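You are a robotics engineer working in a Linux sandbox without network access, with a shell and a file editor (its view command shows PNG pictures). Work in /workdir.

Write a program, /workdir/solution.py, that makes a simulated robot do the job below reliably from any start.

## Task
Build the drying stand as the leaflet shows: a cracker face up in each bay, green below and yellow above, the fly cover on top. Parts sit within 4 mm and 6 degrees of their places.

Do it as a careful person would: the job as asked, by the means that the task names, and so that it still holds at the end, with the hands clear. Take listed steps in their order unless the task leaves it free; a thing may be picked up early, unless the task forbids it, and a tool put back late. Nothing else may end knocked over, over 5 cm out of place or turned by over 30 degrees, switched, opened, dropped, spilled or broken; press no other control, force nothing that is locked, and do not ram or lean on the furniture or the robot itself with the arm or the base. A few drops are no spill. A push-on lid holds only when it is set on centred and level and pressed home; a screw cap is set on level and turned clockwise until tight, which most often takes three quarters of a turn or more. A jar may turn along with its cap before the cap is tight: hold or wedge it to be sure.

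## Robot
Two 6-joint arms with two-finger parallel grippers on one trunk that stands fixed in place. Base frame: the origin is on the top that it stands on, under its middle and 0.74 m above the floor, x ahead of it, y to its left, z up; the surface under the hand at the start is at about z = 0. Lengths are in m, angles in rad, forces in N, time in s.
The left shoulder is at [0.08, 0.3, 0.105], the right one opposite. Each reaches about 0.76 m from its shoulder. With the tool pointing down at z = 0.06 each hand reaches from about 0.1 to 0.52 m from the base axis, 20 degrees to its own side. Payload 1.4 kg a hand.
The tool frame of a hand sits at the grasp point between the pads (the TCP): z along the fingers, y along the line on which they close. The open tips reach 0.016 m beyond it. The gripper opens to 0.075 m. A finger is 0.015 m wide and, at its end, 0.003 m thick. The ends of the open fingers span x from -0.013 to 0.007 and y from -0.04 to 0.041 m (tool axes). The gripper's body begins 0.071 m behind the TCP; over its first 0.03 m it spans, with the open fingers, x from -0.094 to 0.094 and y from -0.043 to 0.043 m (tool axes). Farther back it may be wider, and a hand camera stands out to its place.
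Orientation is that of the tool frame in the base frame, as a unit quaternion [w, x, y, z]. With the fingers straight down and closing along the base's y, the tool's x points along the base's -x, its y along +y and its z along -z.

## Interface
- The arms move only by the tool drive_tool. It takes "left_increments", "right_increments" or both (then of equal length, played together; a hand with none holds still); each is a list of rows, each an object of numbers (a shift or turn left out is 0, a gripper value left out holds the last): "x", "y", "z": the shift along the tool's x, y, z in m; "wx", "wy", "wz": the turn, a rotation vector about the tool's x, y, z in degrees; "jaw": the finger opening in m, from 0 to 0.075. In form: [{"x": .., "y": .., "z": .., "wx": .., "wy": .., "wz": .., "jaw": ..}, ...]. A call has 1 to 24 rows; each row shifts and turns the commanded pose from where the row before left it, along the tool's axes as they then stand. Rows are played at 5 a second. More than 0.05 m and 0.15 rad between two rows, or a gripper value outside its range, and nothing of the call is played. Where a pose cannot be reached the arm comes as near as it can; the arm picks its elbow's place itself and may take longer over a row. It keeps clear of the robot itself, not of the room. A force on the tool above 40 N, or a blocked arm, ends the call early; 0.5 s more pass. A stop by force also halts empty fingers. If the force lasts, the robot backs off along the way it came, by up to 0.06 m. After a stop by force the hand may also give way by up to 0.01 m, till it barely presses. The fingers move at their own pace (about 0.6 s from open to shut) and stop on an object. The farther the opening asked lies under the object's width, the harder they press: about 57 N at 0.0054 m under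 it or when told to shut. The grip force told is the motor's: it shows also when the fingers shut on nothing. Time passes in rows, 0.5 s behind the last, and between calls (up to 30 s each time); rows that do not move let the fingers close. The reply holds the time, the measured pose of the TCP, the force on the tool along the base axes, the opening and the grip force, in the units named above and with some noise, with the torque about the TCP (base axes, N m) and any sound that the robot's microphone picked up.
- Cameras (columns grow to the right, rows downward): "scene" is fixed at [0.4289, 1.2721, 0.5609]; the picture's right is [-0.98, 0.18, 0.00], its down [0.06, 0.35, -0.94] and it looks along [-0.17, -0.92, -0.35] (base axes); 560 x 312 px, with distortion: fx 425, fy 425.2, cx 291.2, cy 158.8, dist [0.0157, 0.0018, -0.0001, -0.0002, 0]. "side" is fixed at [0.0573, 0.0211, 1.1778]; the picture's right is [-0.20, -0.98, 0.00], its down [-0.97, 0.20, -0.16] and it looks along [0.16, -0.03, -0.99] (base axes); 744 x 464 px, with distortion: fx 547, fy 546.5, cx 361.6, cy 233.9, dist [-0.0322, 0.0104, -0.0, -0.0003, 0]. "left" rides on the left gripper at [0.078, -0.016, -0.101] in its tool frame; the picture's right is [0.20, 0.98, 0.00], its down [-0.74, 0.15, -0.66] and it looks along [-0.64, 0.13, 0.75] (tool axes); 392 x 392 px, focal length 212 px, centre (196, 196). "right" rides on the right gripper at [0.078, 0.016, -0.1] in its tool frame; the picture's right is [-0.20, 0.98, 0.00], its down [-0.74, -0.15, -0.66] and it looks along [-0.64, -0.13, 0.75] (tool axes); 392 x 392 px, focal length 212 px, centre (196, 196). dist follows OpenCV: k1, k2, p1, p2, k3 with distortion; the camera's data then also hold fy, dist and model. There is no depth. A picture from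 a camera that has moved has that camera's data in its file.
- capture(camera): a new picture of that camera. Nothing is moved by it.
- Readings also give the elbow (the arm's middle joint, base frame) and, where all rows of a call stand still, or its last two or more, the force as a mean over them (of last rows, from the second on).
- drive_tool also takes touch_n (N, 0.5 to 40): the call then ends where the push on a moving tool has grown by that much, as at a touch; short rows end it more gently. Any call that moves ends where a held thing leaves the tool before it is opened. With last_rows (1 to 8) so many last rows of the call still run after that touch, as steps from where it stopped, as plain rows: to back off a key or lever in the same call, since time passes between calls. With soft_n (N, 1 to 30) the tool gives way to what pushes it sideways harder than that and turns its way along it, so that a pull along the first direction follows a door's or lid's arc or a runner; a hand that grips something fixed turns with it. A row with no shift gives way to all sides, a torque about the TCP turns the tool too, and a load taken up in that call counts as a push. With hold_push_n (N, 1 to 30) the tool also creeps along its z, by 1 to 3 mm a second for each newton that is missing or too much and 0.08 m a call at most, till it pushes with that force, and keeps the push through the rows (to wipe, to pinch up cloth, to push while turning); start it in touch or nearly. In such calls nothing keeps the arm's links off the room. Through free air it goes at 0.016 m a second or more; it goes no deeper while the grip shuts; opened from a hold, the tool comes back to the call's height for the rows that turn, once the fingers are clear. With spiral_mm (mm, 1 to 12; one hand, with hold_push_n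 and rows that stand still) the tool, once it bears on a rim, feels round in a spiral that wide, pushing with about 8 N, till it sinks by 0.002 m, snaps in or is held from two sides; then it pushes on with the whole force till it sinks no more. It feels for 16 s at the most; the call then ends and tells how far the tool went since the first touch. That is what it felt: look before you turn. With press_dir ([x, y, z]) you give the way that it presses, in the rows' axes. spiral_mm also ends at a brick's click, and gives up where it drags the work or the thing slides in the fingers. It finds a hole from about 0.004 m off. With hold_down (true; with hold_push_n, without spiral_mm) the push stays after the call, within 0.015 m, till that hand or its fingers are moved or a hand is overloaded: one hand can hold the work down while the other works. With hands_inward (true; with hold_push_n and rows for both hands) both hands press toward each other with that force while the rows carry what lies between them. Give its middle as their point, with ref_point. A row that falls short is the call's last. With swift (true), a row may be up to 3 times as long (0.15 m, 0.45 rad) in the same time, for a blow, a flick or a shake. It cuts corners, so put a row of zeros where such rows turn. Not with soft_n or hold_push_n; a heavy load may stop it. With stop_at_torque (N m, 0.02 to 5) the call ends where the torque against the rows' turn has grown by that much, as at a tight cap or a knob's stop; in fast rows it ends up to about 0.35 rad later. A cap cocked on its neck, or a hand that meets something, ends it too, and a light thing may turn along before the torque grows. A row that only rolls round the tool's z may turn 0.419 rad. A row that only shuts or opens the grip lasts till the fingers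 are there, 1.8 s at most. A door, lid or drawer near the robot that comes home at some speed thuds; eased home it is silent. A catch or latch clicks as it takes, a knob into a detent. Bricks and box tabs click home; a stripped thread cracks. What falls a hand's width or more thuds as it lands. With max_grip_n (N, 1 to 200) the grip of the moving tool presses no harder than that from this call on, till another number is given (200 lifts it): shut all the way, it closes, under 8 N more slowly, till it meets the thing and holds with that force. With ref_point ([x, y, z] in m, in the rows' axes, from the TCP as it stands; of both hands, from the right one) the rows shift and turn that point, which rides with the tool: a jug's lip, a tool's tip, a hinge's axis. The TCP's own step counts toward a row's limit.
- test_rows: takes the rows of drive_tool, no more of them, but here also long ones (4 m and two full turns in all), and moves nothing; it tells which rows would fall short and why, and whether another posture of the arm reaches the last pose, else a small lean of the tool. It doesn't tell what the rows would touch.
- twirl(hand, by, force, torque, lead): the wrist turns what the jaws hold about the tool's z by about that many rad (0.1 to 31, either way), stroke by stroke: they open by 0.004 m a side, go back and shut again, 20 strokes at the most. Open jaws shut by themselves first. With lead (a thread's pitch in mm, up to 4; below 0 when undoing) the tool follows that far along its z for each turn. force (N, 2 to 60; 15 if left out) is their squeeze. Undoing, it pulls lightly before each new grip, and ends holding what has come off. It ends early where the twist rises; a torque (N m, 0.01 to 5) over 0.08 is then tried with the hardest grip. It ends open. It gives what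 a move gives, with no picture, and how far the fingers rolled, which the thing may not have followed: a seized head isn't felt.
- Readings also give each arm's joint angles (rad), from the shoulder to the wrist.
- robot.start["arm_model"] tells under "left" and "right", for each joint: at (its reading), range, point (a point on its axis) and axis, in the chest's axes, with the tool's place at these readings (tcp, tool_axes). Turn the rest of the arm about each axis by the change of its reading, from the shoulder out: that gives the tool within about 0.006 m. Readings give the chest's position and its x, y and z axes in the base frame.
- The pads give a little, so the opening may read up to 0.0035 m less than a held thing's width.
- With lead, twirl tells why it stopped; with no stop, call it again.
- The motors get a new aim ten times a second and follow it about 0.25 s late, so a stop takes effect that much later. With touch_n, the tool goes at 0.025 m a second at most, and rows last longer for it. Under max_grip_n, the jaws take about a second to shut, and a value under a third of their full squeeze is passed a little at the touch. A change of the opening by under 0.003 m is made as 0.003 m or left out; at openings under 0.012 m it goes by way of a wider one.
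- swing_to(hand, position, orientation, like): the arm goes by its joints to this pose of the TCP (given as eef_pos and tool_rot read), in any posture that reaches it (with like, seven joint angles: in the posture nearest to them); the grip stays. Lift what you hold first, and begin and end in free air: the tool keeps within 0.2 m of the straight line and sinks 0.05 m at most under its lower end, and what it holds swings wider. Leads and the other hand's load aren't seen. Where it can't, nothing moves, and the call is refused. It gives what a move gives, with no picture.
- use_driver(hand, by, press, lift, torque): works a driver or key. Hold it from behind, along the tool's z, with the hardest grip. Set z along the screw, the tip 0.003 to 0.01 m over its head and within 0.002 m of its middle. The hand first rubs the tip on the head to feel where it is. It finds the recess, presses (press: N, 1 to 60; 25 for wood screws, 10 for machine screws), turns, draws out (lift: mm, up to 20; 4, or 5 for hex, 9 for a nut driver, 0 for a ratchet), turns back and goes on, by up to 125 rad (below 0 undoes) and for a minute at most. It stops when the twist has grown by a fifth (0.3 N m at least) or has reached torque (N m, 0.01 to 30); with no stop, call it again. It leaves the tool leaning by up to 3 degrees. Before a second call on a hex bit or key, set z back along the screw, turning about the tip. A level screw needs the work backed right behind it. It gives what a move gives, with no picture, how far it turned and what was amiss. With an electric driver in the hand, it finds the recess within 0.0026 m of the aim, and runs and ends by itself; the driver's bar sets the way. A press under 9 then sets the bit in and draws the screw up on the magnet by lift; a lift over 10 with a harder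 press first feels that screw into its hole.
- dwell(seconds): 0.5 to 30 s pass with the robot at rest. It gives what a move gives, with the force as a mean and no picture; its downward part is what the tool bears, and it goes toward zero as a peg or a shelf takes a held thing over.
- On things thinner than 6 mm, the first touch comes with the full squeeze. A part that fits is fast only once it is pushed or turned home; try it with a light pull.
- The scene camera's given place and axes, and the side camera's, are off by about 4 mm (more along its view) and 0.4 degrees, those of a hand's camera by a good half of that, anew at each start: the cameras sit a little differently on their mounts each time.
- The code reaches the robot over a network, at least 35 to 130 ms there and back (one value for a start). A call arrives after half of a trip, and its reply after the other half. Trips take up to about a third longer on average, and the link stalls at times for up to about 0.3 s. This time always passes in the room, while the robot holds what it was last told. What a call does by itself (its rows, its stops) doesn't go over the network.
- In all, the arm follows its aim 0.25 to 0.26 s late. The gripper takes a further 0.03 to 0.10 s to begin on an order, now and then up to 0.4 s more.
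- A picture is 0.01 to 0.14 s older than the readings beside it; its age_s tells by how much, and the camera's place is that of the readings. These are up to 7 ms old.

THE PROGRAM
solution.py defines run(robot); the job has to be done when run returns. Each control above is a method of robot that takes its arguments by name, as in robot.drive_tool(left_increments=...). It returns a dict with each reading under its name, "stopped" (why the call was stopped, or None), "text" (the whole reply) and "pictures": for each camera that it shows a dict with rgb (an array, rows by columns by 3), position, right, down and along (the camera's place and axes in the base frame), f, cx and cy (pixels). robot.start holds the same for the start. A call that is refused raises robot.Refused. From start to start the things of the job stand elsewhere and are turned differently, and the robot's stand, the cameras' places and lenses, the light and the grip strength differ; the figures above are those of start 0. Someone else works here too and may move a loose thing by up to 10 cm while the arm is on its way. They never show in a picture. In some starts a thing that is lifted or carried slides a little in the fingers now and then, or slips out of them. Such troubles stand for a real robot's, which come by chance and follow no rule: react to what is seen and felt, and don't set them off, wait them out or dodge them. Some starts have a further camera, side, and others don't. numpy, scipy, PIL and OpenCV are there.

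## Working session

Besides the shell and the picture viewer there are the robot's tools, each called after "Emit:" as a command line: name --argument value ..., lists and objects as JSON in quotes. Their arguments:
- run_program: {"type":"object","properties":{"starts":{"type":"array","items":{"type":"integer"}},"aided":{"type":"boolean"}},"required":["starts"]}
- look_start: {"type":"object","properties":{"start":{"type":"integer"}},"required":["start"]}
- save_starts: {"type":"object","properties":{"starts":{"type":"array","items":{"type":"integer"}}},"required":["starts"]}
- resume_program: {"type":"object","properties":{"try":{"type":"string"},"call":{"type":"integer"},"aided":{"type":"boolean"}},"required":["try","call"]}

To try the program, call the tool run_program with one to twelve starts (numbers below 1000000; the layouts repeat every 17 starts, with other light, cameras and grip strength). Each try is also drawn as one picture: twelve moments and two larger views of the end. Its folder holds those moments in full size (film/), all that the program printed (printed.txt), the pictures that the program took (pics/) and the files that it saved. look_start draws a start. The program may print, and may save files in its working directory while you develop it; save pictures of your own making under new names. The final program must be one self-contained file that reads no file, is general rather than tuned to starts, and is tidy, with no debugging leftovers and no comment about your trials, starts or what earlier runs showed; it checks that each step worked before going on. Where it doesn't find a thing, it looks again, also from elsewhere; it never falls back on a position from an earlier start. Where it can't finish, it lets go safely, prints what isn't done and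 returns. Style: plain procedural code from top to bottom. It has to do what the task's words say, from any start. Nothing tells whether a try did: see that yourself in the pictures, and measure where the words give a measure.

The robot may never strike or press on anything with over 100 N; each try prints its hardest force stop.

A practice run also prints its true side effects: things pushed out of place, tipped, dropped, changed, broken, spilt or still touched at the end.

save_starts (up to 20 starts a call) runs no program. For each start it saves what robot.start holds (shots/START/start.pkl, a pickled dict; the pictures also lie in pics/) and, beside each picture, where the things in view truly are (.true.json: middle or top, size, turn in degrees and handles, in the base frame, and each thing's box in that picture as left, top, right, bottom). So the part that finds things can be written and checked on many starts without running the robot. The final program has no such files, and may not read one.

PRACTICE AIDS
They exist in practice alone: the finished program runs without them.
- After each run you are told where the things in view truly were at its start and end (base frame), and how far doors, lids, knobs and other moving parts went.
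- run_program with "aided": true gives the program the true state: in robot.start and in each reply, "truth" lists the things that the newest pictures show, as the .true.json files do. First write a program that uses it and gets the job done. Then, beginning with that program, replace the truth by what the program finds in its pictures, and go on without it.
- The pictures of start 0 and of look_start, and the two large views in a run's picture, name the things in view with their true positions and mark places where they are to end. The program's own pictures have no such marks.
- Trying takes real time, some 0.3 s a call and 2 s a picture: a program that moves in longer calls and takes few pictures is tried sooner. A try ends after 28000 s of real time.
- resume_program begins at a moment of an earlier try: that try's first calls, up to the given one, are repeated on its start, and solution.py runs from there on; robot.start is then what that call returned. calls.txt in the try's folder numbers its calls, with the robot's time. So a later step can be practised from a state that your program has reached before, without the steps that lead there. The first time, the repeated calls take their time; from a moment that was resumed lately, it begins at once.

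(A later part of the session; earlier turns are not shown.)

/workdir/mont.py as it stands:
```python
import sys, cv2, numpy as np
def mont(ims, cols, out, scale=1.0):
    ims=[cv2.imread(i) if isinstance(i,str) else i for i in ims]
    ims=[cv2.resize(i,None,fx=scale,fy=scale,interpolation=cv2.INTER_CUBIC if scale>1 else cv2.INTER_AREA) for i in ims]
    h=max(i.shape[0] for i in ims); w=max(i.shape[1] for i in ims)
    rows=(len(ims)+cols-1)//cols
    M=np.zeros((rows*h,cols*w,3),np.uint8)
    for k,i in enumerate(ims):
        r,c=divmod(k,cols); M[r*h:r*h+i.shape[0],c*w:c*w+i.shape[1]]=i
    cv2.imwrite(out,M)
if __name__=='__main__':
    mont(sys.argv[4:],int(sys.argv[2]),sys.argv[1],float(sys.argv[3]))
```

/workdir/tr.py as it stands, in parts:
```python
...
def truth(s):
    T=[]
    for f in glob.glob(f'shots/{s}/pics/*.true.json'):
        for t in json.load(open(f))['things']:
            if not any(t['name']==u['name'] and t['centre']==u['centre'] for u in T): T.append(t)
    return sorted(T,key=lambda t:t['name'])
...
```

Emit:
run_program --starts '[0]' --aided true

```text
start 0: the program ran to its end; ended at 42 s after 45 calls; force stops 0; side effects: none; picture: runs/002_start0/film.png
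truly, at the start (base frame, m): drying stand base middle [0.327, 0.075, 0.014], turned -88.0 degrees; bamboo post middle [0.229, 0.156, 0.069], turned -91.0 degrees; bamboo post middle [0.228, 0.101, 0.069], turned -91.0 degrees; bamboo post middle [0.227, 0.046, 0.069], turned -91.0 degrees; bamboo post middle [0.226, -0.009, 0.069], turned -91.0 degrees; purple net frame middle [0.363, -0.169, 0.008], turned -3.0 degrees; small green cracker middle [0.242, 0.401, 0.012], turned -59.0 degrees; small green cracker middle [0.148, 0.231, 0.006], turned 118.0 degrees; small green cracker middle [0.502, 0.386, 0.013], turned 159.0 degrees; red net frame middle [0.383, -0.375, 0.008], turned 146.0 degrees; small yellow cracker middle [0.27, 0.32, 0.014], turned 174.0 degrees; small yellow cracker middle [0.108, 0.08, 0.006], turned 12.0 degrees; small yellow cracker middle [0.483, 0.237, 0.012], turned 117.0 degrees; white fly cover middle [0.465, 0.049, 0.026], turned 90.0 degrees; cracker board middle [0.37, 0.343, 0.004], turned -96.0 degrees; pink cracker sleeve middle [0.411, 0.493, 0.063], turned -90.0 degrees
truly, at the end (base frame, m): drying stand base middle [0.327, 0.075, 0.014], turned -88.0 degrees; bamboo post middle [0.229, 0.156, 0.069], turned -91.0 degrees; bamboo post middle [0.228, 0.101, 0.069], turned -91.0 degrees; bamboo post middle [0.227, 0.046, 0.069], turned -91.0 degrees; bamboo post middle [0.226, -0.009, 0.069], turned -91.0 degrees; purple net frame middle [0.363, -0.169, 0.008], turned -3.0 degrees; small green cracker middle [0.242, 0.401, 0.012], turned -59.0 degrees; small green cracker middle [0.148, 0.231, 0.006], turned 118.0 degrees; small green cracker middle [0.502, 0.386, 0.013], turned 159.0 degrees; red net frame middle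 [0.383, -0.375, 0.008], turned 146.0 degrees; small yellow cracker middle [0.27, 0.32, 0.014], turned 174.0 degrees; small yellow cracker middle [0.108, 0.08, 0.006], turned 12.0 degrees; small yellow cracker middle [0.483, 0.237, 0.012], turned 117.0 degrees; white fly cover middle [0.465, 0.049, 0.026], turned 90.0 degrees; cracker board middle [0.37, 0.343, 0.004], turned -96.0 degrees; pink cracker sleeve middle [0.411, 0.493, 0.063], turned -90.0 degrees
2  0.9 -0.2] deg [ 0.06 -0.18  0.25] dq [ 0.12  0.14  0.08 -0.3  -0.16 -0.06] F [0.9, -0.6, 0.3] None fk [-0.   0.1 -0.6] []
step1 -1 t 27.6 d mm [ 1.3  1.2 -0.1] deg [ 0.11 -0.18  0.02] dq [ 0.11  0.14  0.08 -0.3  -0.07  0.09] F [0.7, 0.2, 0.4] None fk [-0.1 -0.4 -0.7] []
step1 -1 t 28.4 d mm [ 1.5  1.2 -0.4] deg [ 0.11 -0.18  0.02] dq [ 0.16  0.14  0.08 -0.3   0.02  0.17] F [0.3, 0.5, 1.3] None fk [-0.3 -0.3 -0.4] []
step1 -1 t 29.2 d mm [ 1.3  0.9 -0.2] deg [ 0.02 -0.18 -0.11] dq [ 0.15  0.14  0.08 -0.3   0.11  0.26] F [0.4, 0.6, 0.6] None fk [-0.1 -0.3 -0.6] []
step2 1 t 30.0 d mm [ 0.8  0.8 -1.4] deg [ 0.02  0.04 -0.11] dq [ 0.15  0.08  0.36 -0.41  0.11  0.14] F [2.8, 0.6, 1.6] None fk [-0.  -0.3 -0.5] []
step2 1 t 30.8 d mm [ 0.   1.  -2.6] deg [ 0.02  0.04 -0.11] dq [ 0.15  0.03  0.65 -0.4   0.11  0.26] F [0.6, 0.7, -0.7] None fk [-0.2 -0.4 -0.5] []
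step2 1 t 31.6 d mm [-0.1  0.9 -2.5] deg [ 0.02  0.04 -0.11] dq [ 0.15 -0.04  0.6  -0.46  0.11  0.14] F [-0.5, 0.4, -1.0] None fk [ 0.2 -0.4 -0. ] []
step2 1 t 32.3 d mm [ 0.   0.8 -2. ] deg [ 0.02  0.04 -0.11] dq [ 0.15 -0.1   0.6  -0.46  0.11  0.14] F [-0.1, -0.3, -0.2] None fk [-0.  -0.3 -0.2] []
step2 1 t 33.1 d mm [-0.1  0.8 -2.2] deg [ 0.02  0.04 -0.11] dq [ 0.15 -0.17  0.61 -0.52  0.12  0.14] F [-2.0, 0.8, -3.7] None fk [ 0.2 -0.3  0.3] []
step2 -1 t 34.0 d mm [-0.2  0.7 -0.8] deg [ 0.11 -0.07  0.02] dq [ 0.09 -0.11  0.32 -0.18  0.    0.14] F [2.3, 0.4, 2.6] None fk [-0.2 -0.1 -0.2] []
step2 -1 t 34.8 d mm [-0.1  0.7  0.1] deg [ 0.   -0.07  0.  ] dq [ 0.15 -0.04  0.03  0.05  0.12  0.14] F [0.3, 0.8, 0.5] None fk [-0.3 -0.2 -0.1] []
step2 -1 t 35.6 d mm [0.  0.2 0.8] deg [0.   0.04 0.  ] dq [ 0.09  0.02 -0.14  0.05  0.12  0.09] F [1.3, 0.7, 0.1] None fk [ 0.2 -0.  -0.2] []
step2 -1 t 36.4 d mm [-0.1  0.3  1. ] deg [0.   0.04 0.  ] dq [ 0.09  0.08 -0.14  0.22  0.12  0.09] F [0.9, 1.6, 1.4] None fk [-0.2 -0.1 -0.8] []
step2 -1 t 37.2 d mm [-0.8  0.5 -0.6] deg [0.   0.18 0.  ] dq [ 0.15 -0.09  0.14  0.05  0.12  0.09] F [1.6, 0.3, 0.8] None fk [ 0.1 -0.   0.2] []
far t 40.2 d mm [-1.4 -2.8 -0.6] deg [-0.05 -0.01 -0.27] dq [-0.07 -0.62  0.81 -0.12  0.16  0.07] F [-2.7, -4.8, -5.0] None fk [ 0.1 -0.  -0. ] []
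dwell t 41.7 d mm [-1.3 -2.7 -0.4] deg [ 0.05  0.03 -0.24] dq [-0.13 -0.62  0.81 -0.12  0.04  0.07] F [-0.7, -1.3, -1.0] None fk [ 0.1 -0.2 -0.2] []
taken dict_keys(['stopped', 'text', 'taken', 'truth', 'pictures']) 0.4013230800628662
taken 0.5860595703125
every row is in reach
['Refused', 'start']
```

```bash
cd /workdir; ls runs/002_start0 runs/002_start0/*/ | head -40; cut -c1-230 runs/002_start0/printed.txt | head -52; head -5 runs/002_start0/calls.txt | cut -c1-300
```

```text
runs/002_start0:
calls.txt
film
film.png
pics
printed.txt
solution.py

runs/002_start0/film/:
00_0s.png
01_6s.png
02_6s.png
03_12s.png
04_17s.png
05_23s.png
06_23s.png
07_28s.png
08_34s.png
09_40s.png
10_40s.png
11_42s.png

runs/002_start0/pics/:
000_left.json
000_left.png
000_right.json
000_right.png
000_scene.json
000_scene.png
000_side.json
000_side.png
050_right.json
050_right.png
051_side.json
051_side.png
zero t 0.8 d mm [0.  0.2 0. ] deg [ 0.   -0.    0.11] dq [ 0.07  0.01  0.12 -0.11 -0.03 -0.05] F [-0.2, -0.6, 0.1] None fk [-0.   0.2 -0.6] []
zero t 1.6 d mm [0.  0.2 0. ] deg [ 0.   -0.    0.11] dq [ 0.07  0.01  0.12 -0.11 -0.03 -0.05] F [-0.7, -0.3, -0.1] None fk [-0.   0.2 -0.6] []
zero t 2.4 d mm [0.  0.2 0. ] deg [ 0.   -0.    0.11] dq [ 0.07  0.01  0.12 -0.11 -0.03 -0.05] F [-0.1, 0.8, 0.3] None fk [-0.   0.2 -0.6] []
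t: 2.4
left_eef_pos: [0.3935, 0.2961, 0.1114]
left_tool_rot: [-0.019, 0.001, 1.0, -0.003]
left_ft_force: [0.4, 0.4, -0.1]
left_mean force: [-0.23, -0.09, -0.01]
left_ft_torque: [0.03, -0.03, -0.01]
left_gripper_width: 0.075
left_finger_force: 0.0
left_joint angles: [0.009, 0.45, 0.0, 1.333, 1.398, 1.566, 0.007]
left_elbow: [0.195, 0.2991, 0.343]
right_eef_pos: [0.3967, -0.2968, 0.1187]
right_tool_rot: [-0.02, 0.001, 1.0, 0.002]
right_ft_force: [-0.1, 0.8, 0.3]
right_mean force: [0.04, -0.22, 0.21]
right_ft_torque: [0.01, -0.02, 0.0]
right_gripper_width: 0.075
right_finger_force: 0.0
right_joint angles: [0.007, 0.466, 0.0, 1.283, 1.433, 1.566, 0.009]
right_elbow: [0.1981, -0.2991, 0.3409]
right joints allow a turn about the tool's z of: [2.094, -2.094]
chest position: [0.0, -0.0001, 0.1049]
chest axes: [[1.0, 0.0, 0.0], [0.0, 1.0, 0.0], [0.0, 0.0, 1.0]]
dict_keys(['stopped', 'text', 't', 'left_eef_pos', 'left_tool_rot', 'left_ft_force', 'left_mean force', 'left_ft_torque', 'left_gripper_width', 'left_finger_force', 'left_joint angles', 'left_elbow', 'right_eef_pos', 'right_tool_r
1.3494222164154053
A t 4.0 d mm [ 0.7  1.  -0.9] deg [ 0.14  0.04 -0.09] dq [ 0.15  0.1   0.15 -0.21  0.    0.26] F [3.4, 0.4, 2.0] None fk [-0.3 -0.1 -0.2] []
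B t 5.5 d mm [-1.7  0.4 -0.8] deg [ 0.11 -0.07  0.02] dq [ 0.09 -0.6   0.76 -0.34  0.    0.09] F [-3.5, 1.1, -3.6] None fk [-0.1  0.1 -0.1] []
A t 7.1 d mm [ 0.5  0.2 -0.3] deg [-0.02  0.18  0.11] dq [ 0.09  0.15 -0.19  0.07  0.   -0.03] F [1.4, 1.5, 1.5] None fk [0.  0.2 0.5] []
B t 8.7 d mm [-0.9  0.3 -0.6] deg [ 0.   -0.07  0.  ] dq [ 0.09 -0.37  0.53 -0.35  0.   -0.03] F [-3.0, 0.1, -1.8] None fk [ 0.2  0.1 -0.1] []
A t 10.3 d mm [ 0.2  0.8 -0.3] deg [-0.05  0.04  0.22] dq [ 0.15  0.1  -0.07  0.07  0.   -0.03] F [3.0, 0.1, 3.4] None fk [-0.1 -0.1  0.2] []
B t 11.9 d mm [-0.9  0.4 -0.9] deg [-0.02 -0.07  0.11] dq [-0.02 -0.37  0.64 -0.35  0.   -0.03] F [-2.7, 0.7, -2.5] None fk [-0.2 -0.5 -0.4] []
dwell t 13.5 d mm [-0.4  0.4 -0.5] deg [-0.02 -0.18  0.11] dq [-0.02 -0.26  0.47 -0.35  0.   -0.03] F [-1.5, -0.4, -1.2] None fk [ 0.  -0.5 -0.5] []
step0 1 t 14.3 d mm [-1.   0.3 -1.1] deg [-0.02 -0.07  0.11] dq [ 0.09 -0.41  0.65 -0.32  0.   -0.03] F [-2.5, -0.7, -3.4] None fk [-0.3  0.1 -0.1] []
step0 1 t 15.0 d mm [-0.3  0.1 -0.2] deg [-0.02 -0.07  0.11] dq [-0.02 -0.22  0.44 -0.24  0.   -0.03] F [-1.7, -1.1, -0.5] None fk [-0.4 -0.2 -0.8] []
step0 1 t 15.8 d mm [-1.3  0.2 -0.4] deg [-0.02 -0.07  0.11] dq [-0.02 -0.43  0.62 -0.21  0.   -0.03] F [-0.3, 0.5, -1.4] None fk [-0.4 -0.3 -0.6] []
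step0 1 t 16.6 d mm [-1.6  0.  -1.5] deg [-0.02  0.04  0.11] dq [-0.02 -0.41  0.69 -0.18  0.   -0.03] F [-1.9, -0.4, -1.2] None fk [-0.4 -0.1 -0. ] []
step0 1 t 17.4 d mm [-1.8  0.6 -1. ] deg [-0.02  0.04  0.11] dq [ 0.09 -0.45  0.59 -0.15  0.   -0.03] F [-2.0, 0.7, -1.5] None fk [-0.  -0.2  0.2] []
step0 -1 t 18.2 d mm [-0.8  0.4 -1. ] deg [-0.02  0.04  0.11] dq [ 0.09 -0.24  0.41 -0.18  0.   -0.03] F [-0.4, 0.2, -1.1] None fk [-0.   0.   0.2] []
step0 -1 t 19.0 d mm [ 0.2 -0.1 -0.8] deg [0.   0.04 0.  ] dq [-0.02 -0.03  0.28 -0.21  0.   -0.14] F [0.3, -0.9, -0.6] None fk [-0.2 -0.1 -0.3] []
step0 -1 t 19.8 d mm [ 1.2  0.4 -0.7] deg [-0.02  0.04  0.11] dq [ 0.09  0.18  0.1  -0.24  0.   -0.03] F [0.4, 0.4, 0.2] None fk [-0.2  0.  -0.4] []
step0 -1 t 20.6 d mm [ 1.1  0.5 -0.1] deg [-0.02 -0.07  0.11] dq [ 0.09  0.1   0.03 -0.27  0.   -0.03] F [1.8, -0.1, 1.5] None fk [ 0.1 -0.1 -0.3] []
step0 -1 t 21.3 d mm [ 1.3  1.  -0.3] deg [-0.05 -0.18  0.22] dq [ 0.15  0.14  0.08 -0.3   0.12 -0.03] F [3.1, -1.8, 3.0] None fk [-0.1 -0.6 -0.5] []
step1 1 t 22.1 d mm [ 1.4  0.2 -0.3] deg [-0.05 -0.18  0.22] dq [-0.07  0.14  0.08 -0.3  -0.09 -0.11] F [2.1, -0.5, 1.1] None fk [-0.2 -0.4 -0.5] []
step1 1 t 22.9 d mm [ 1.3  0.  -0.4] deg [-0.05 -0.18  0.22] dq [-0.06  0.14  0.08 -0.3  -0.07 -0.26] F [1.5, -1.0, 0.9] None fk [-0.1 -0.3 -0.4] []
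step1 1 t 23.7 d mm [ 1.2  0.1 -0.2] deg [ 0.06 -0.18  0.25] dq [-0.11  0.14  0.08 -0.3  -0.16 -0.23] F [0.6, -0.2, 0.7] None fk [ 0.  -0.4 -0.6] []
step1 1 t 24.5 d mm [ 1.2  0.4 -0.1] deg [ 0.06 -0.18  0.25] dq [ 0.01  0.13  0.09 -0.3  -0.2  -0.25] F [0.6, -0.9, 1.0] None fk [-0.   0.1 -0.7] []
step1 1 t 25.3 d mm [ 1.2 -0.6 -0.1] deg [ 0.06 -0.18  0.25] dq [-0.32  0.13  0.09 -0.3  -0.35 -0.45] F [0.7, -0.6, 0.8] None fk [-0.  -0.4 -0.7] []
step1 -1 t 26.1 d mm [ 1.2  0.4 -0.1] deg [ 0.06 -0.18  0.25] dq [ 0.01  0.13  0.09 -0.3  -0.26 -0.25] F [1.6, 0.1, 1.4] None fk [-0.   0.2 -0.7] []
step1 -1 t 26.8 d mm [ 1.2  0.9 -0.2] deg [ 0.06 -0.18  0.25] dq [ 0.12  0.14  0.08 -0.3  -0.16 -0.06] F [0.9, -0.6, 0.3] None fk [-0.   0.1 -0.6] []
step1 -1 t 27.6 d mm [ 1.3  1.2 -0.1] deg [ 0.11 -0.18  0.02] dq [ 0.11  0.14  0.08 -0.3  -0.07  0.09] F [0.7, 0.2, 0.4] None fk [-0.1 -0.4 -0.7] []
1 0.8 s drive_tool
2 1.6 s drive_tool
3 2.4 s drive_tool
4 4.0 s drive_tool
5 5.5 s drive_tool
```

```bash
cd /workdir; cat > kin.py <<'E'
import numpy as np, time, pickle, cv2
from scipy.spatial.transform import Rotation as Rot
def rotm(v): return Rot.from_rotvec(v).as_matrix()
def rotv(R): return Rot.from_matrix(R).as_rotvec()
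def pose(p,R=np.eye(3)):
    T=np.eye(4); T[:3,:3]=R; T[:3,3]=p; return T
def inv(T): return pose(-T[:3,:3].T@T[:3,3],T[:3,:3].T)
def Rx(a): return rotm([a,0,0])
def Ry(a): return rotm([0,a,0])
def Rz(a): return rotm([0,0,a])
rad=np.radians; deg=np.degrees
DOWN=np.diag([-1.,1,-1])
def orient(yaw,lean=0,side=0):
    return Rz(rad(yaw))@Ry(-rad(lean))@Rx(rad(side))@DOWN
FOOT={'left':np.array([0.06,0.3,0.105]),'right':np.array([0.06,-0.3,0.105])}
L0,L1,L2,B2,L3=0.02,0.264,0.2522,0.2402,0.0739
WT=np.array([0.044,0,0.1663])
LO=np.array([-2.58,-1.536,0.035,-1.536,-1.536,-2.059]); HI=np.array([2.58,2.059,3.054,1.536,1.536,2.059])
def fk(h,q):
    p=q[1]+q[2]+q[3]
    r=L0+L1*np.sin(q[1])+L2*np.sin(q[1]+q[2]-B2)+L3*np.sin(p); z=L1*np.cos(q[1])+L2*np.cos(q[1]+q[2]-B2)+L3*np.cos(p)
    R=Rz(q[0])@Ry(p)@Rx(q[4])@Rz(q[5])
    return pose(FOOT[h]+[r*np.cos(q[0]),r*np.sin(q[0]),z]+R@WT,R)
def ik(h,T,margin=0.03):
    R=T[:3,:3]; W=T[:3,3]-R@WT-FOOT[h]
    a=np.arctan2(W[1],W[0]); M=Rz(-a)@R
    p=np.arctan2(M[0,2],M[2,2])%(2*np.pi); s=np.arcsin(-M[1,2]); ro=np.arctan2(M[1,0],M[1,1])
    r=np.hypot(W[0],W[1])-L0-L3*np.sin(p); z=W[2]-L3*np.cos(p)
    c=(r*r+z*z-L1*L1-L2*L2)/(2*L1*L2)
    if abs(c)>=1: return None
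    e=np.arccos(c); sh=np.arctan2(r,z)-np.arctan2(L2*np.sin(e),L1+L2*np.cos(e))
    q=np.array([a,sh,e+B2,p-sh-e-B2,s,ro])
    return q if np.all(q>LO+margin) and np.all(q<HI-margin) else None
def meas(r,h):
    q=r[h+'_tool_rot']; return pose(r[h+'_eef_pos'],Rot.from_quat([q[1],q[2],q[3],q[0]]).as_matrix())
def campose(p): return pose(p['position'],Rot.from_matrix(np.array([p['right'],p['down'],p['along']]).T).as_matrix())
def row(A,B):
    D=inv(A)@B; w=np.degrees(rotv(D[:3,:3]))
    return dict(x=float(D[0,3]),y=float(D[1,3]),z=float(D[2,3]),wx=float(w[0]),wy=float(w[1]),wz=float(w[2]))
def jpath(h,A,B):
    qa,qb=ik(h,A,-0.1),ik(h,B,-0.1)
    for n in range(1,200):
        P=[A]+[fk(h,qa+(qb-qa)*i/n) for i in range(1,n)]+[B]
        if all(np.linalg.norm(a[:3,3]-b[:3,3])<0.04 and np.linalg.norm(rotv(a[:3,:3].T@b[:3,:3]))<0.13 for a,b in zip(P,P[1:])): return P[1:]
def lookat(c,t,roll):
    d=np.array(t,float)-c; d/=np.linalg.norm(d); r=np.cross(d,[0.001,0,1]); r/=np.linalg.norm(r)
    return pose(c,np.array([r,np.cross(d,r),d]).T@Rz(roll))
E
python3 -c "
from kin import *
for s in (0,3,7):
  st=pickle.load(open(f'shots/{s}/start.pkl','rb'))
  for h in ('left','right'):
    T=meas(st,h); q=ik(h,T); print(np.round(q,3),st[h+'_joint angles'],np.abs(fk(h,q)-T).max())
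    print(np.round(inv(T)@campose(st['pictures'][h]),4)[:3].tolist())
"
cat > e2.py <<'E'
GP=np.array([[x,y,z] for x,y,z in [(0,0.04,0.016),(0,-0.04,0.016),(0,.095,-0.07),(0,-.095,-0.07),(-0.09,.095,-0.07),(-0.09,-.095,-0.07),(0.1,0.03,-0.1),(0.1,-0.03,-0.1)]])
def run(robot):
    st=robot.start; cmd={h:meas(st,h) for h in FOOT}; X={h:inv(cmd[h])@campose(st['pictures'][h]) for h in FOOT}
    log=[]
    def go(h,T,jaw=None):
        P=[cmd[h]]+jpath(h,cmd[h],T); rows=[row(a,b) for a,b in zip(P,P[1:])]
        if jaw is not None: rows[0]['jaw']=jaw
        for i in range(0,len(rows),24): r=robot.drive_tool(**{h+'_increments':rows[i:i+24]})
        cmd[h]=T
        if r['stopped']: print('STOP',r['stopped'])
        return r
    def shot(c,r,tag):
        p=robot.capture(camera=c); log.append(dict(tag=tag,cam=c,r={k:v for k,v in r.items() if k!='pictures'},pic=p['pictures'][c],truth=p.get('truth')))
    high={h:pose([0.33,FOOT[h][1],0.3],orient(0,50)) for h in FOOT}
    for h in FOOT:
        go(h,pose([0.36,FOOT[h][1],0.18],orient(0,25))); r=go(h,high[h])
    # gripper from several sides
    rng=np.random.default_rng(0)
    def view(h,target,dist,el,az,zmin,spread=1.0):
        best=None
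        for i in range(4000):
            e=rad(el+spread*rng.uniform(-20,20)); a=rad(az+spread*rng.uniform(-40,40)); d=dist*rng.uniform(0.9,1.3)
            c=np.array(target)+d*np.array([np.cos(e)*np.cos(a),np.cos(e)*np.sin(a),np.sin(e)])
            ro=rng.uniform(-np.pi,np.pi)
            T=lookat(c,target,ro)@pose([0,0,0],Rx(rad(-15)))@inv(X[h]); q=ik(h,T,0.08)
            if q is None: continue
            G=GP@T[:3,:3].T+T[:3,3]
            if G[:,2].min()<zmin or G[:,0].max()>0.52 or G[:,1].min()<-0.5: continue
            cost=abs(deg(e)-el)/10+abs(deg(a)-az)/30+abs(d/dist-1)*5
            if best is None or cost<best[0]: best=(cost,T,deg(e),deg(a),d)
        print(h,target,None if best is None else np.round(best[2:],2))
        return None if best is None else best[1]
    for h,t,d,el,az,zm,tag in [('right',[0.227,0.0,0.07],0.15,5,-130,0.03,'post side'),('right',[0.363,-0.169,0.0],0.25,85,180,0.1,'purple top'),('right',[0.25,-0.165,0.0],0.13,65,180,0.03,'purple end'),('right',[0.363,-0.169,0.0],0.16,35,-90,0.04,'purple side'),('right',[0.3,-0.32,0.0],0.13,65,180,0.03,'red end'),('right',[0.33,-0.05,0.028],0.14,60,-90,0.05,'base end'),('left',[0.33,0.075,0.028],0.3,80,180,0.16,'base top'),('left',[0.465,0.05,0.03],0.22,40,160,0.15,'cover'),('left',[0.27,0.32,0.014],0.12,50,180,0.03,'cracker'),('left',[0.27,0.32,0.014],0.16,20,180,0.03,'cracker side')]:
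        T=view(h,t,d,el,az,zm)
        if T is None: continue
        U=T.copy(); U[2,3]+=0.06
        if ik(h,U) is not None: go(h,U)
        r=go(h,T); r=robot.dwell(seconds=0.5); shot(h,r,tag)
        if ik(h,U) is not None: go(h,U)
        go(h,high[h])
    r=go('left',pose([0.3,0.1,0.28],orient(-60,60)))
    shot('side',r,'grip side')
    T=view('right',[0.27,0.16,0.33],0.35,0,-90,0.2)
    if T is not None:
        r=go('right',T); shot('right',r,'gripper')
        r=go('left',cmd['left']@pose(-WT)@pose([0,0,0],Rz(1.5))@pose(WT)); shot('right',r,'gripper2'); shot('side',r,'grip side2')
        r=go('left',cmd['left'],0.02); r=robot.dwell(seconds=1); shot('left',r,'jaw20'); shot('right',r,'gripper3')
    pickle.dump(log,open('log.pkl','wb'))
E
cat kin.py e2.py > solution.py
```

```text
[-0.007  0.449  1.335  1.396  0.006 -0.007] [0.007, 0.449, 0.0, 1.333, 1.396, 1.566, 0.007] 2.220446049250313e-16
[[0.2047, -0.7383, -0.6426, 0.0784], [0.9788, 0.1531, 0.1358, -0.0161], [-0.0019, -0.6568, 0.7541, -0.101]]
[ 0.006  0.466  1.281  1.434 -0.004  0.009] [0.005, 0.466, 0.0, 1.283, 1.433, 1.567, 0.009] 4.440892098500626e-16
[[-0.2001, -0.7384, -0.644, 0.0786], [0.9798, -0.1514, -0.1308, 0.0162], [-0.0009, -0.6571, 0.7538, -0.1009]]
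[-0.007  0.45   1.337  1.376  0.002 -0.009] [0.007, 0.45, 0.0, 1.337, 1.379, 1.569, 0.009] 4.440892098500626e-16
[[0.2022, -0.7399, -0.6416, 0.0786], [0.9794, 0.152, 0.1333, -0.0163], [-0.0011, -0.6553, 0.7553, -0.1014]]
[ 0.007  0.468  1.281  1.428 -0.006  0.007] [0.007, 0.466, 0.0, 1.283, 1.428, 1.566, 0.007] 2.220446049250313e-16
[[-0.2026, -0.7387, -0.6428, 0.0786], [0.9793, -0.1528, -0.133, 0.0159], [0.0, -0.6565, 0.7544, -0.1013]]
[-0.007  0.448  1.344  1.37   0.006 -0.009] [0.007, 0.449, 0.0, 1.342, 1.372, 1.566, 0.009] 2.185751579730777e-16
[[0.2024, -0.7395, -0.642, 0.0785], [0.9793, 0.1525, 0.133, -0.0162], [-0.0005, -0.6556, 0.7551, -0.1011]]
[ 0.007  0.466  1.288  1.422 -0.002  0.013] [0.007, 0.464, 0.0, 1.288, 1.422, 1.567, 0.012] 4.718447854656915e-16
[[-0.2031, -0.7388, -0.6426, 0.0787], [0.9792, -0.1535, -0.133, 0.0161], [-0.0004, -0.6563, 0.7545, -0.1011]]
```

Emit:
run_program --starts '[0]' --aided true

```text
start 0: the program ran to its end; ended at 102 s after 67 calls; force stops 0; side effects: none; picture: runs/003_start0/film.png
truly, at the start (base frame, m): drying stand base middle [0.327, 0.075, 0.014], turned -88.0 degrees; bamboo post middle [0.229, 0.156, 0.069], turned -91.0 degrees; bamboo post middle [0.228, 0.101, 0.069], turned -91.0 degrees; bamboo post middle [0.227, 0.046, 0.069], turned -91.0 degrees; bamboo post middle [0.226, -0.009, 0.069], turned -91.0 degrees; purple net frame middle [0.363, -0.169, 0.008], turned -3.0 degrees; small green cracker middle [0.242, 0.401, 0.012], turned -59.0 degrees; small green cracker middle [0.148, 0.231, 0.006], turned 118.0 degrees; small green cracker middle [0.502, 0.386, 0.013], turned 159.0 degrees; red net frame middle [0.383, -0.375, 0.008], turned 146.0 degrees; small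 yellow cracker middle [0.27, 0.32, 0.014], turned 174.0 degrees; small yellow cracker middle [0.108, 0.08, 0.006], turned 12.0 degrees; small yellow cracker middle [0.483, 0.237, 0.012], turned 117.0 degrees; white fly cover middle [0.465, 0.049, 0.026], turned 90.0 degrees; cracker board middle [0.37, 0.343, 0.004], turned -96.0 degrees; pink cracker sleeve middle [0.411, 0.493, 0.063], turned -90.0 degrees
truly, at the end (base frame, m): drying stand base middle [0.327, 0.075, 0.014], turned -88.0 degrees; bamboo post middle [0.229, 0.156, 0.069], turned -91.0 degrees; bamboo post middle [0.228, 0.101, 0.069], turned -91.0 degrees; bamboo post middle [0.227, 0.046, 0.069], turned -91.0 degrees; bamboo post middle [0.226, -0.009, 0.069], turned -91.0 degrees; purple net frame middle [0.363, -0.169, 0.008], turned -3.0 degrees; small green cracker middle [0.242, 0.401, 0.012], turned -59.0 degrees; small green cracker middle [0.148, 0.231, 0.006], turned 118.0 degrees; small green cracker middle [0.502, 0.386, 0.013], turned 159.0 degrees; red net frame middle [0.383, -0.375, 0.008], turned 146.0 degrees; small yellow cracker middle [0.27, 0.32, 0.014], turned 174.0 degrees; small yellow cracker middle [0.108, 0.08, 0.006], turned 12.0 degrees; small yellow cracker middle [0.483, 0.237, 0.012], turned 117.0 degrees; white fly cover middle [0.465, 0.049, 0.026], turned 90.0 degrees; post holder middle [0.227, 0.074, 0.01], turned -91.0 degrees; stand leaflet middle [0.641, 0.06, 0.133], turned -90.0 degrees
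right [0.227, 0.0, 0.07] [   5.13 -126.4     0.15]
right [0.363, -0.169, 0.0] [ 85.66 178.69   0.25]
right [0.25, -0.165, 0.0] [7.0570e+01 1.8292e+02 1.7000e-01]
right [0.363, -0.169, 0.0] [ 35.08 -85.53   0.2 ]
right [0.3, -0.32, 0.0] [6.537e+01 1.851e+02 1.700e-01]
right [0.33, -0.05, 0.028] [ 60.   -85.79   0.16]
left [0.33, 0.075, 0.028] [ 80.04 176.99   0.3 ]
left [0.465, 0.05, 0.03] None
left [0.27, 0.32, 0.014] [4.7860e+01 1.7482e+02 1.5000e-01]
left [0.27, 0.32, 0.014] [1.9450e+01 1.7989e+02 1.6000e-01]
right [0.27, 0.16, 0.33] [  0.53 -93.47   0.35]
```

```bash
cd /workdir; ls runs/003_start0 runs/003_start0/pics | grep -v json | tr '\n' ' '; python3 -c "
import pickle,cv2
from mont import mont
L=pickle.load(open('runs/003_start0/log.pkl','rb'))
print([l['tag'] for l in L])
ims=[l['pic']['rgb'][:,:,::-1].copy() for l in L if l['cam']!='side']
mont(ims[:6],3,'v/a.png',1.6); mont(ims[6:12],3,'v/b.png',1.6)
"
```

```text
runs/003_start0: calls.txt film film.png log.pkl pics printed.txt solution.py  runs/003_start0/pics: 000_left.png 000_right.png 000_scene.png 000_side.png 010_right.png 017_right.png 024_right.png 032_right.png 039_right.png 046_right.png 052_left.png 059_left.png 067_left.png 072_side.png 074_right.png 077_right.png 078_side.png 081_left.png 082_right.png ['post side', 'purple top', 'purple end', 'purple side', 'red end', 'base end', 'base top', 'cracker', 'cracker side', 'grip side', 'gripper', 'gripper2', 'grip side2', 'jaw20', 'gripper3']
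```

View /workdir/v/a.png

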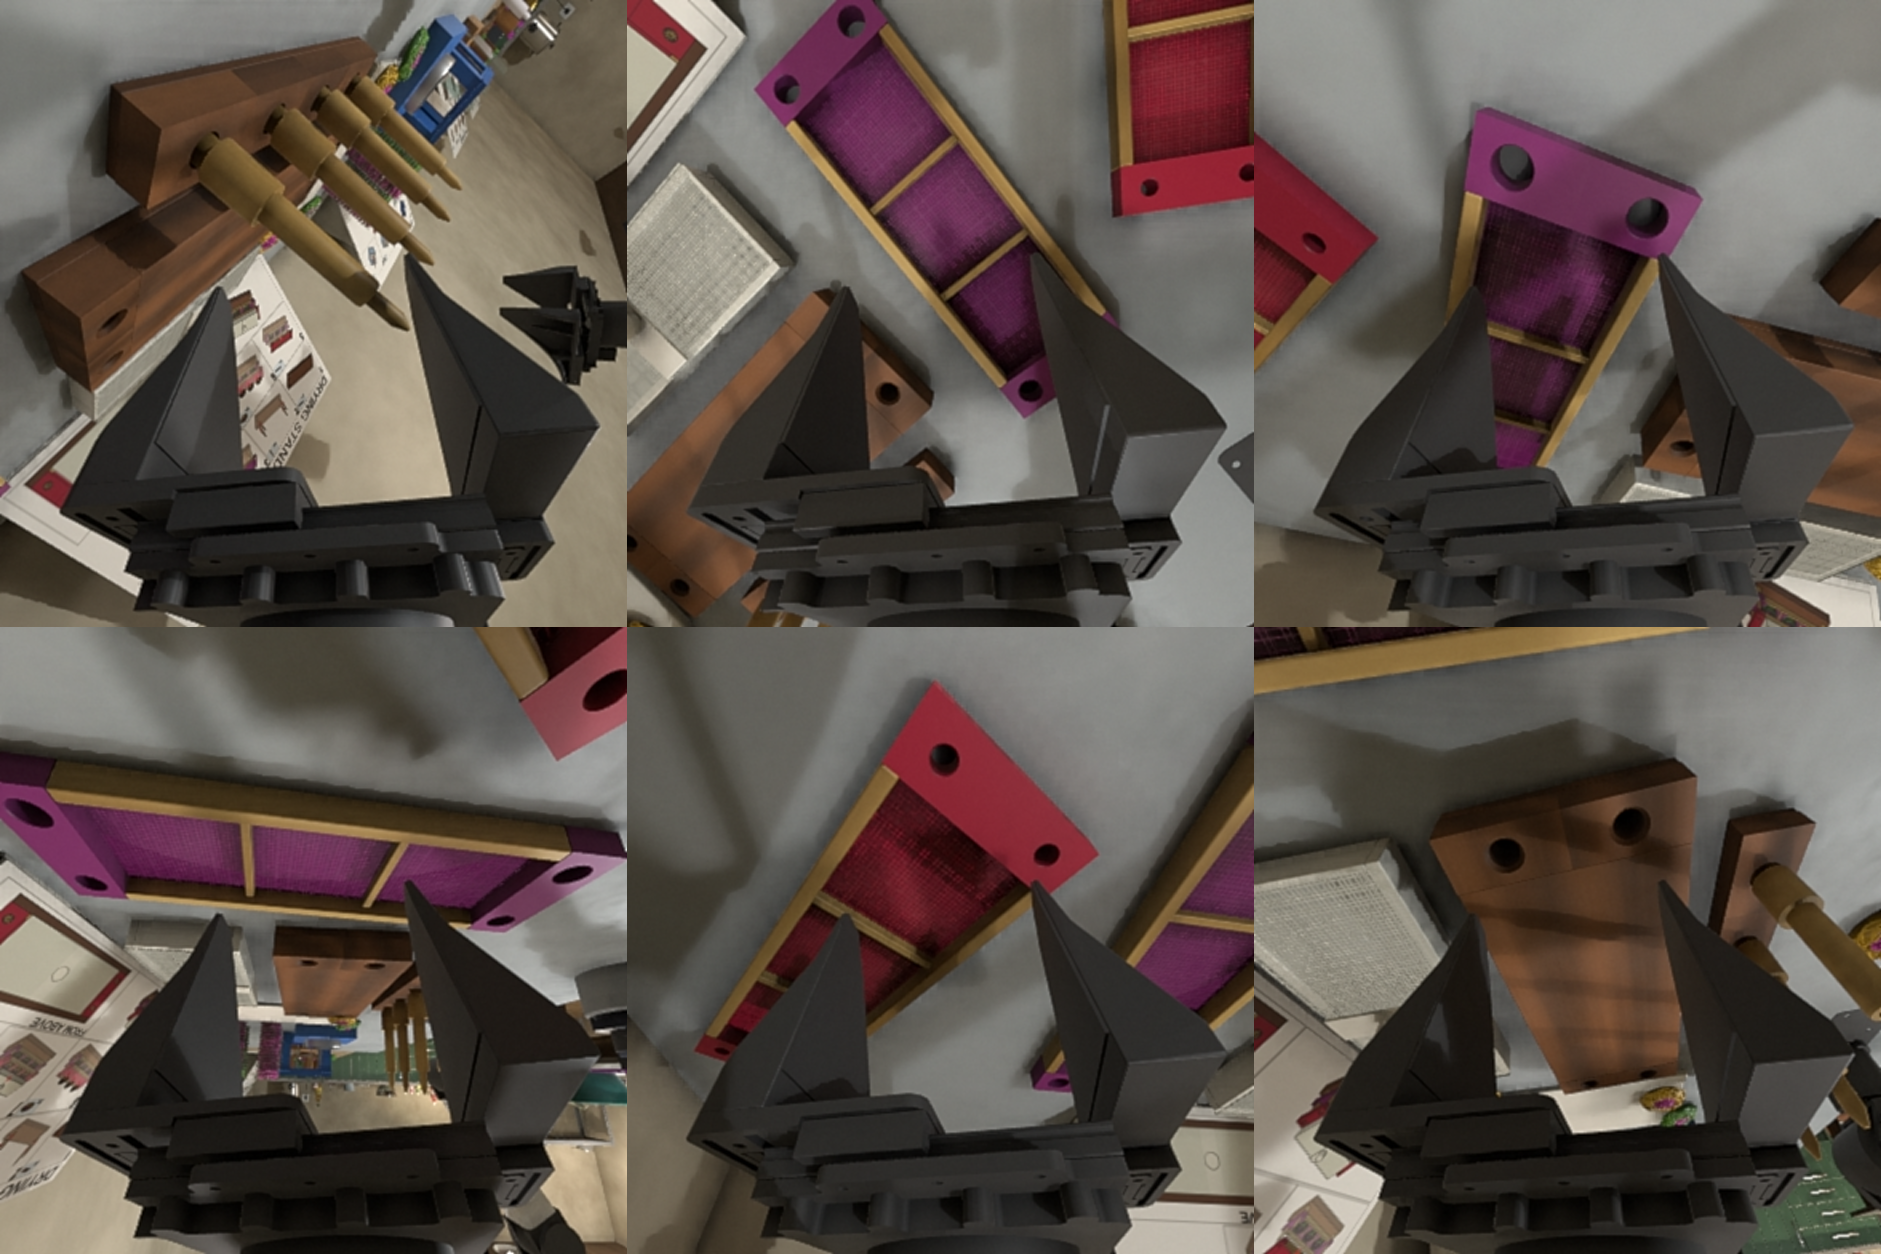

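View /workdir/v/b.png

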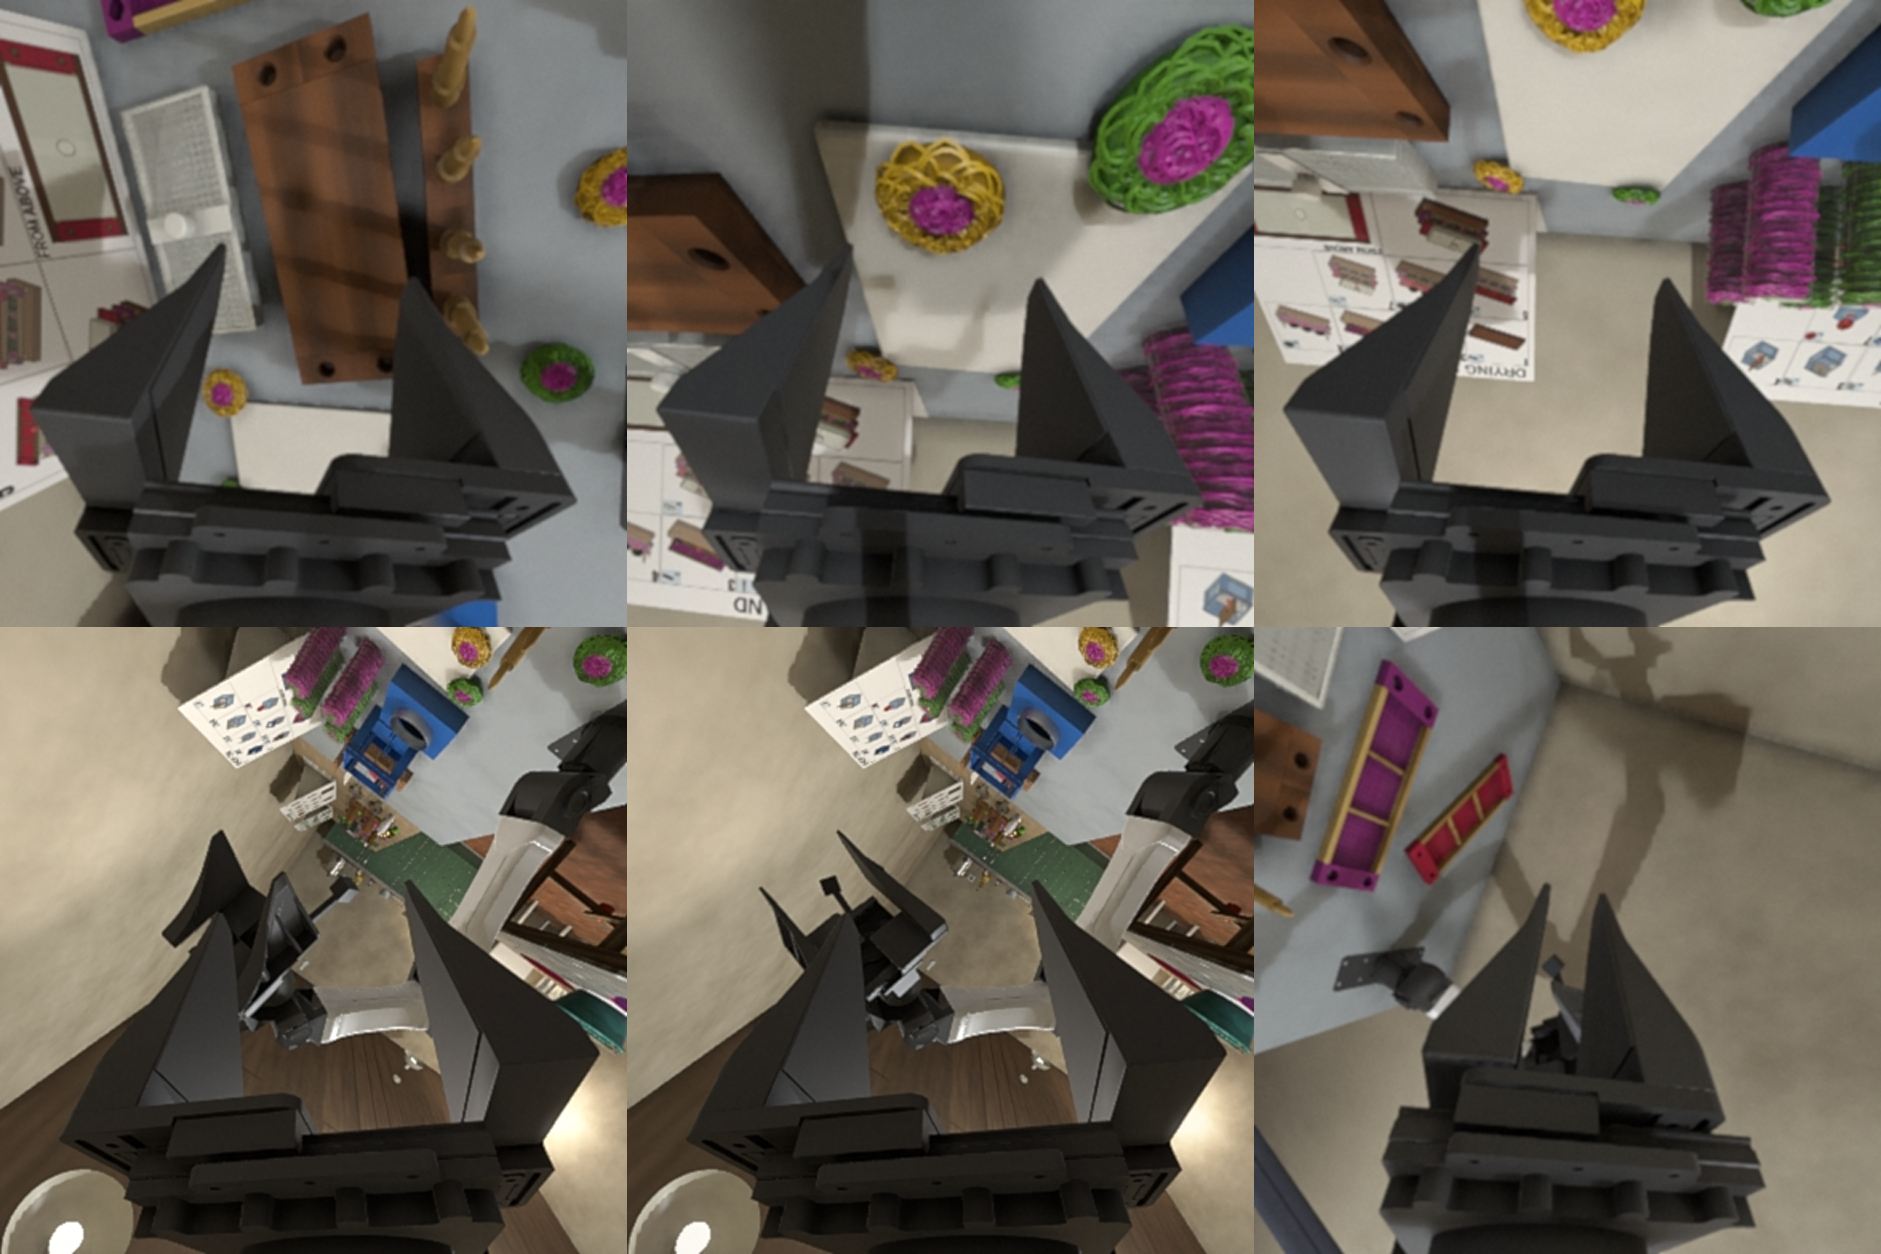

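```bash
cd /workdir; cat > e3.py <<'E'
GP=np.array([(0,0.04,0.016),(0,-0.04,0.016),(0,.095,-0.07),(0,-.095,-0.07),(-0.09,.095,-0.07),(-0.09,-.095,-0.07),(0.1,0.03,-0.1),(0.1,-0.03,-0.1),(-0.08,0,-0.2)])
PARK={'left':np.array([0.3,-0.6,1.5,1.2,0,0]),'right':np.array([-0.0,-0.6,1.5,1.2,0,0])}
def run(robot):
    st=robot.start; cmd={h:meas(st,h) for h in FOOT}; X={h:inv(cmd[h])@campose(st['pictures'][h]) for h in FOOT}
    log=[]; truth={t['name']:t for t in st['truth']}
    def go(h,T,jaw=None):
        P=[cmd[h]]+jpath(h,cmd[h],T); rows=[row(a,b) for a,b in zip(P,P[1:])]+[{},{}]
        if jaw is not None: rows[0]['jaw']=jaw
        for i in range(0,len(rows),24): r=robot.drive_tool(**{h+'_increments':rows[i:i+24]})
        cmd[h]=T
        if r['stopped']: print('STOP',r['stopped'])
        return r
    def shot(c,r,tag):
        p=robot.capture(camera=c); log.append(dict(tag=tag,cam=c,r={k:v for k,v in r.items() if k!='pictures'},pic=p['pictures'][c],truth=p.get('truth'),cmd=dict(cmd)))
        for t in p.get('truth') or []: truth[t['name']]=t
    for h in FOOT:
        go(h,pose([0.38,FOOT[h][1],0.19],orient(0,22))); r=go(h,fk(h,PARK[h]),0.0)
    rng=np.random.default_rng(0)
    def free(T):
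        G=GP@T[:3,:3].T+T[:3,3]
        return G[:,2].min()>0.165 and G[:,0].max()<0.53 and G[:,1].min()>-0.48 and np.hypot(G[:,0],G[:,1]).min()>0.12
    for h in FOOT:
        n=0
        for i in range(200000):
            name='drying stand base' if h=='left' or rng.random()<0.5 else 'purple net frame'
            target=np.array(truth[name]['centre'])
            e=rad(rng.uniform(40,90)); a=rng.uniform(-np.pi,np.pi); d=rng.uniform(0.22,0.38)
            c=target+d*np.array([np.cos(e)*np.cos(a),np.cos(e)*np.sin(a),np.sin(e)])
            T=lookat(c,target,rng.uniform(-np.pi,np.pi))@pose([0,0,0],Rx(rad(-14)))@inv(X[h]); q=ik(h,T,0.08)
            if q is None or not free(T) or not all(free(P) for P in jpath(h,cmd[h],T)): continue
            r=go(h,T); shot(h,r,name); n+=1
            if n==24: break
        P=jpath(h,cmd[h],fk(h,PARK[h])); go(h,P[-1])
    T=pose([0.33,0.08,0.3],orient(0,60))
    if ik('left',T) is not None:
      go('left',T,0.075)
      for tag,Tl,az in (('gside',T,-90),('gfront',T@pose(-WT)@pose([0,0,0],Rz(-1.5))@pose(WT),-90)):
        r=go('left',Tl); target=(Tl@[-0.02,0,-0.08,1])[:3]
        best=None
        for i in range(6000):
            e=rad(rng.uniform(-10,20)); a=rad(az+rng.uniform(-25,25)); d=rng.uniform(0.27,0.32)
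            c=target+d*np.array([np.cos(e)*np.cos(a),np.cos(e)*np.sin(a),np.sin(e)])
            V=lookat(c,target,rng.uniform(-np.pi,np.pi))@pose([0,0,0],Rx(rad(-20)))@inv(X['right'])
            if ik('right',V,0.06) is None or not free(V): continue
            cost=abs(e)+abs(a-rad(az))
            if best is None or cost<best[0]: best=(cost,V)
        if best: r=go('right',best[1]); shot('right',r,tag)
    pickle.dump(dict(log=log,start={k:v for k,v in st.items()},truth=truth),open('log.pkl','wb'))
E
cat kin.py e3.py > solution.py
```

```text
(no output)
```

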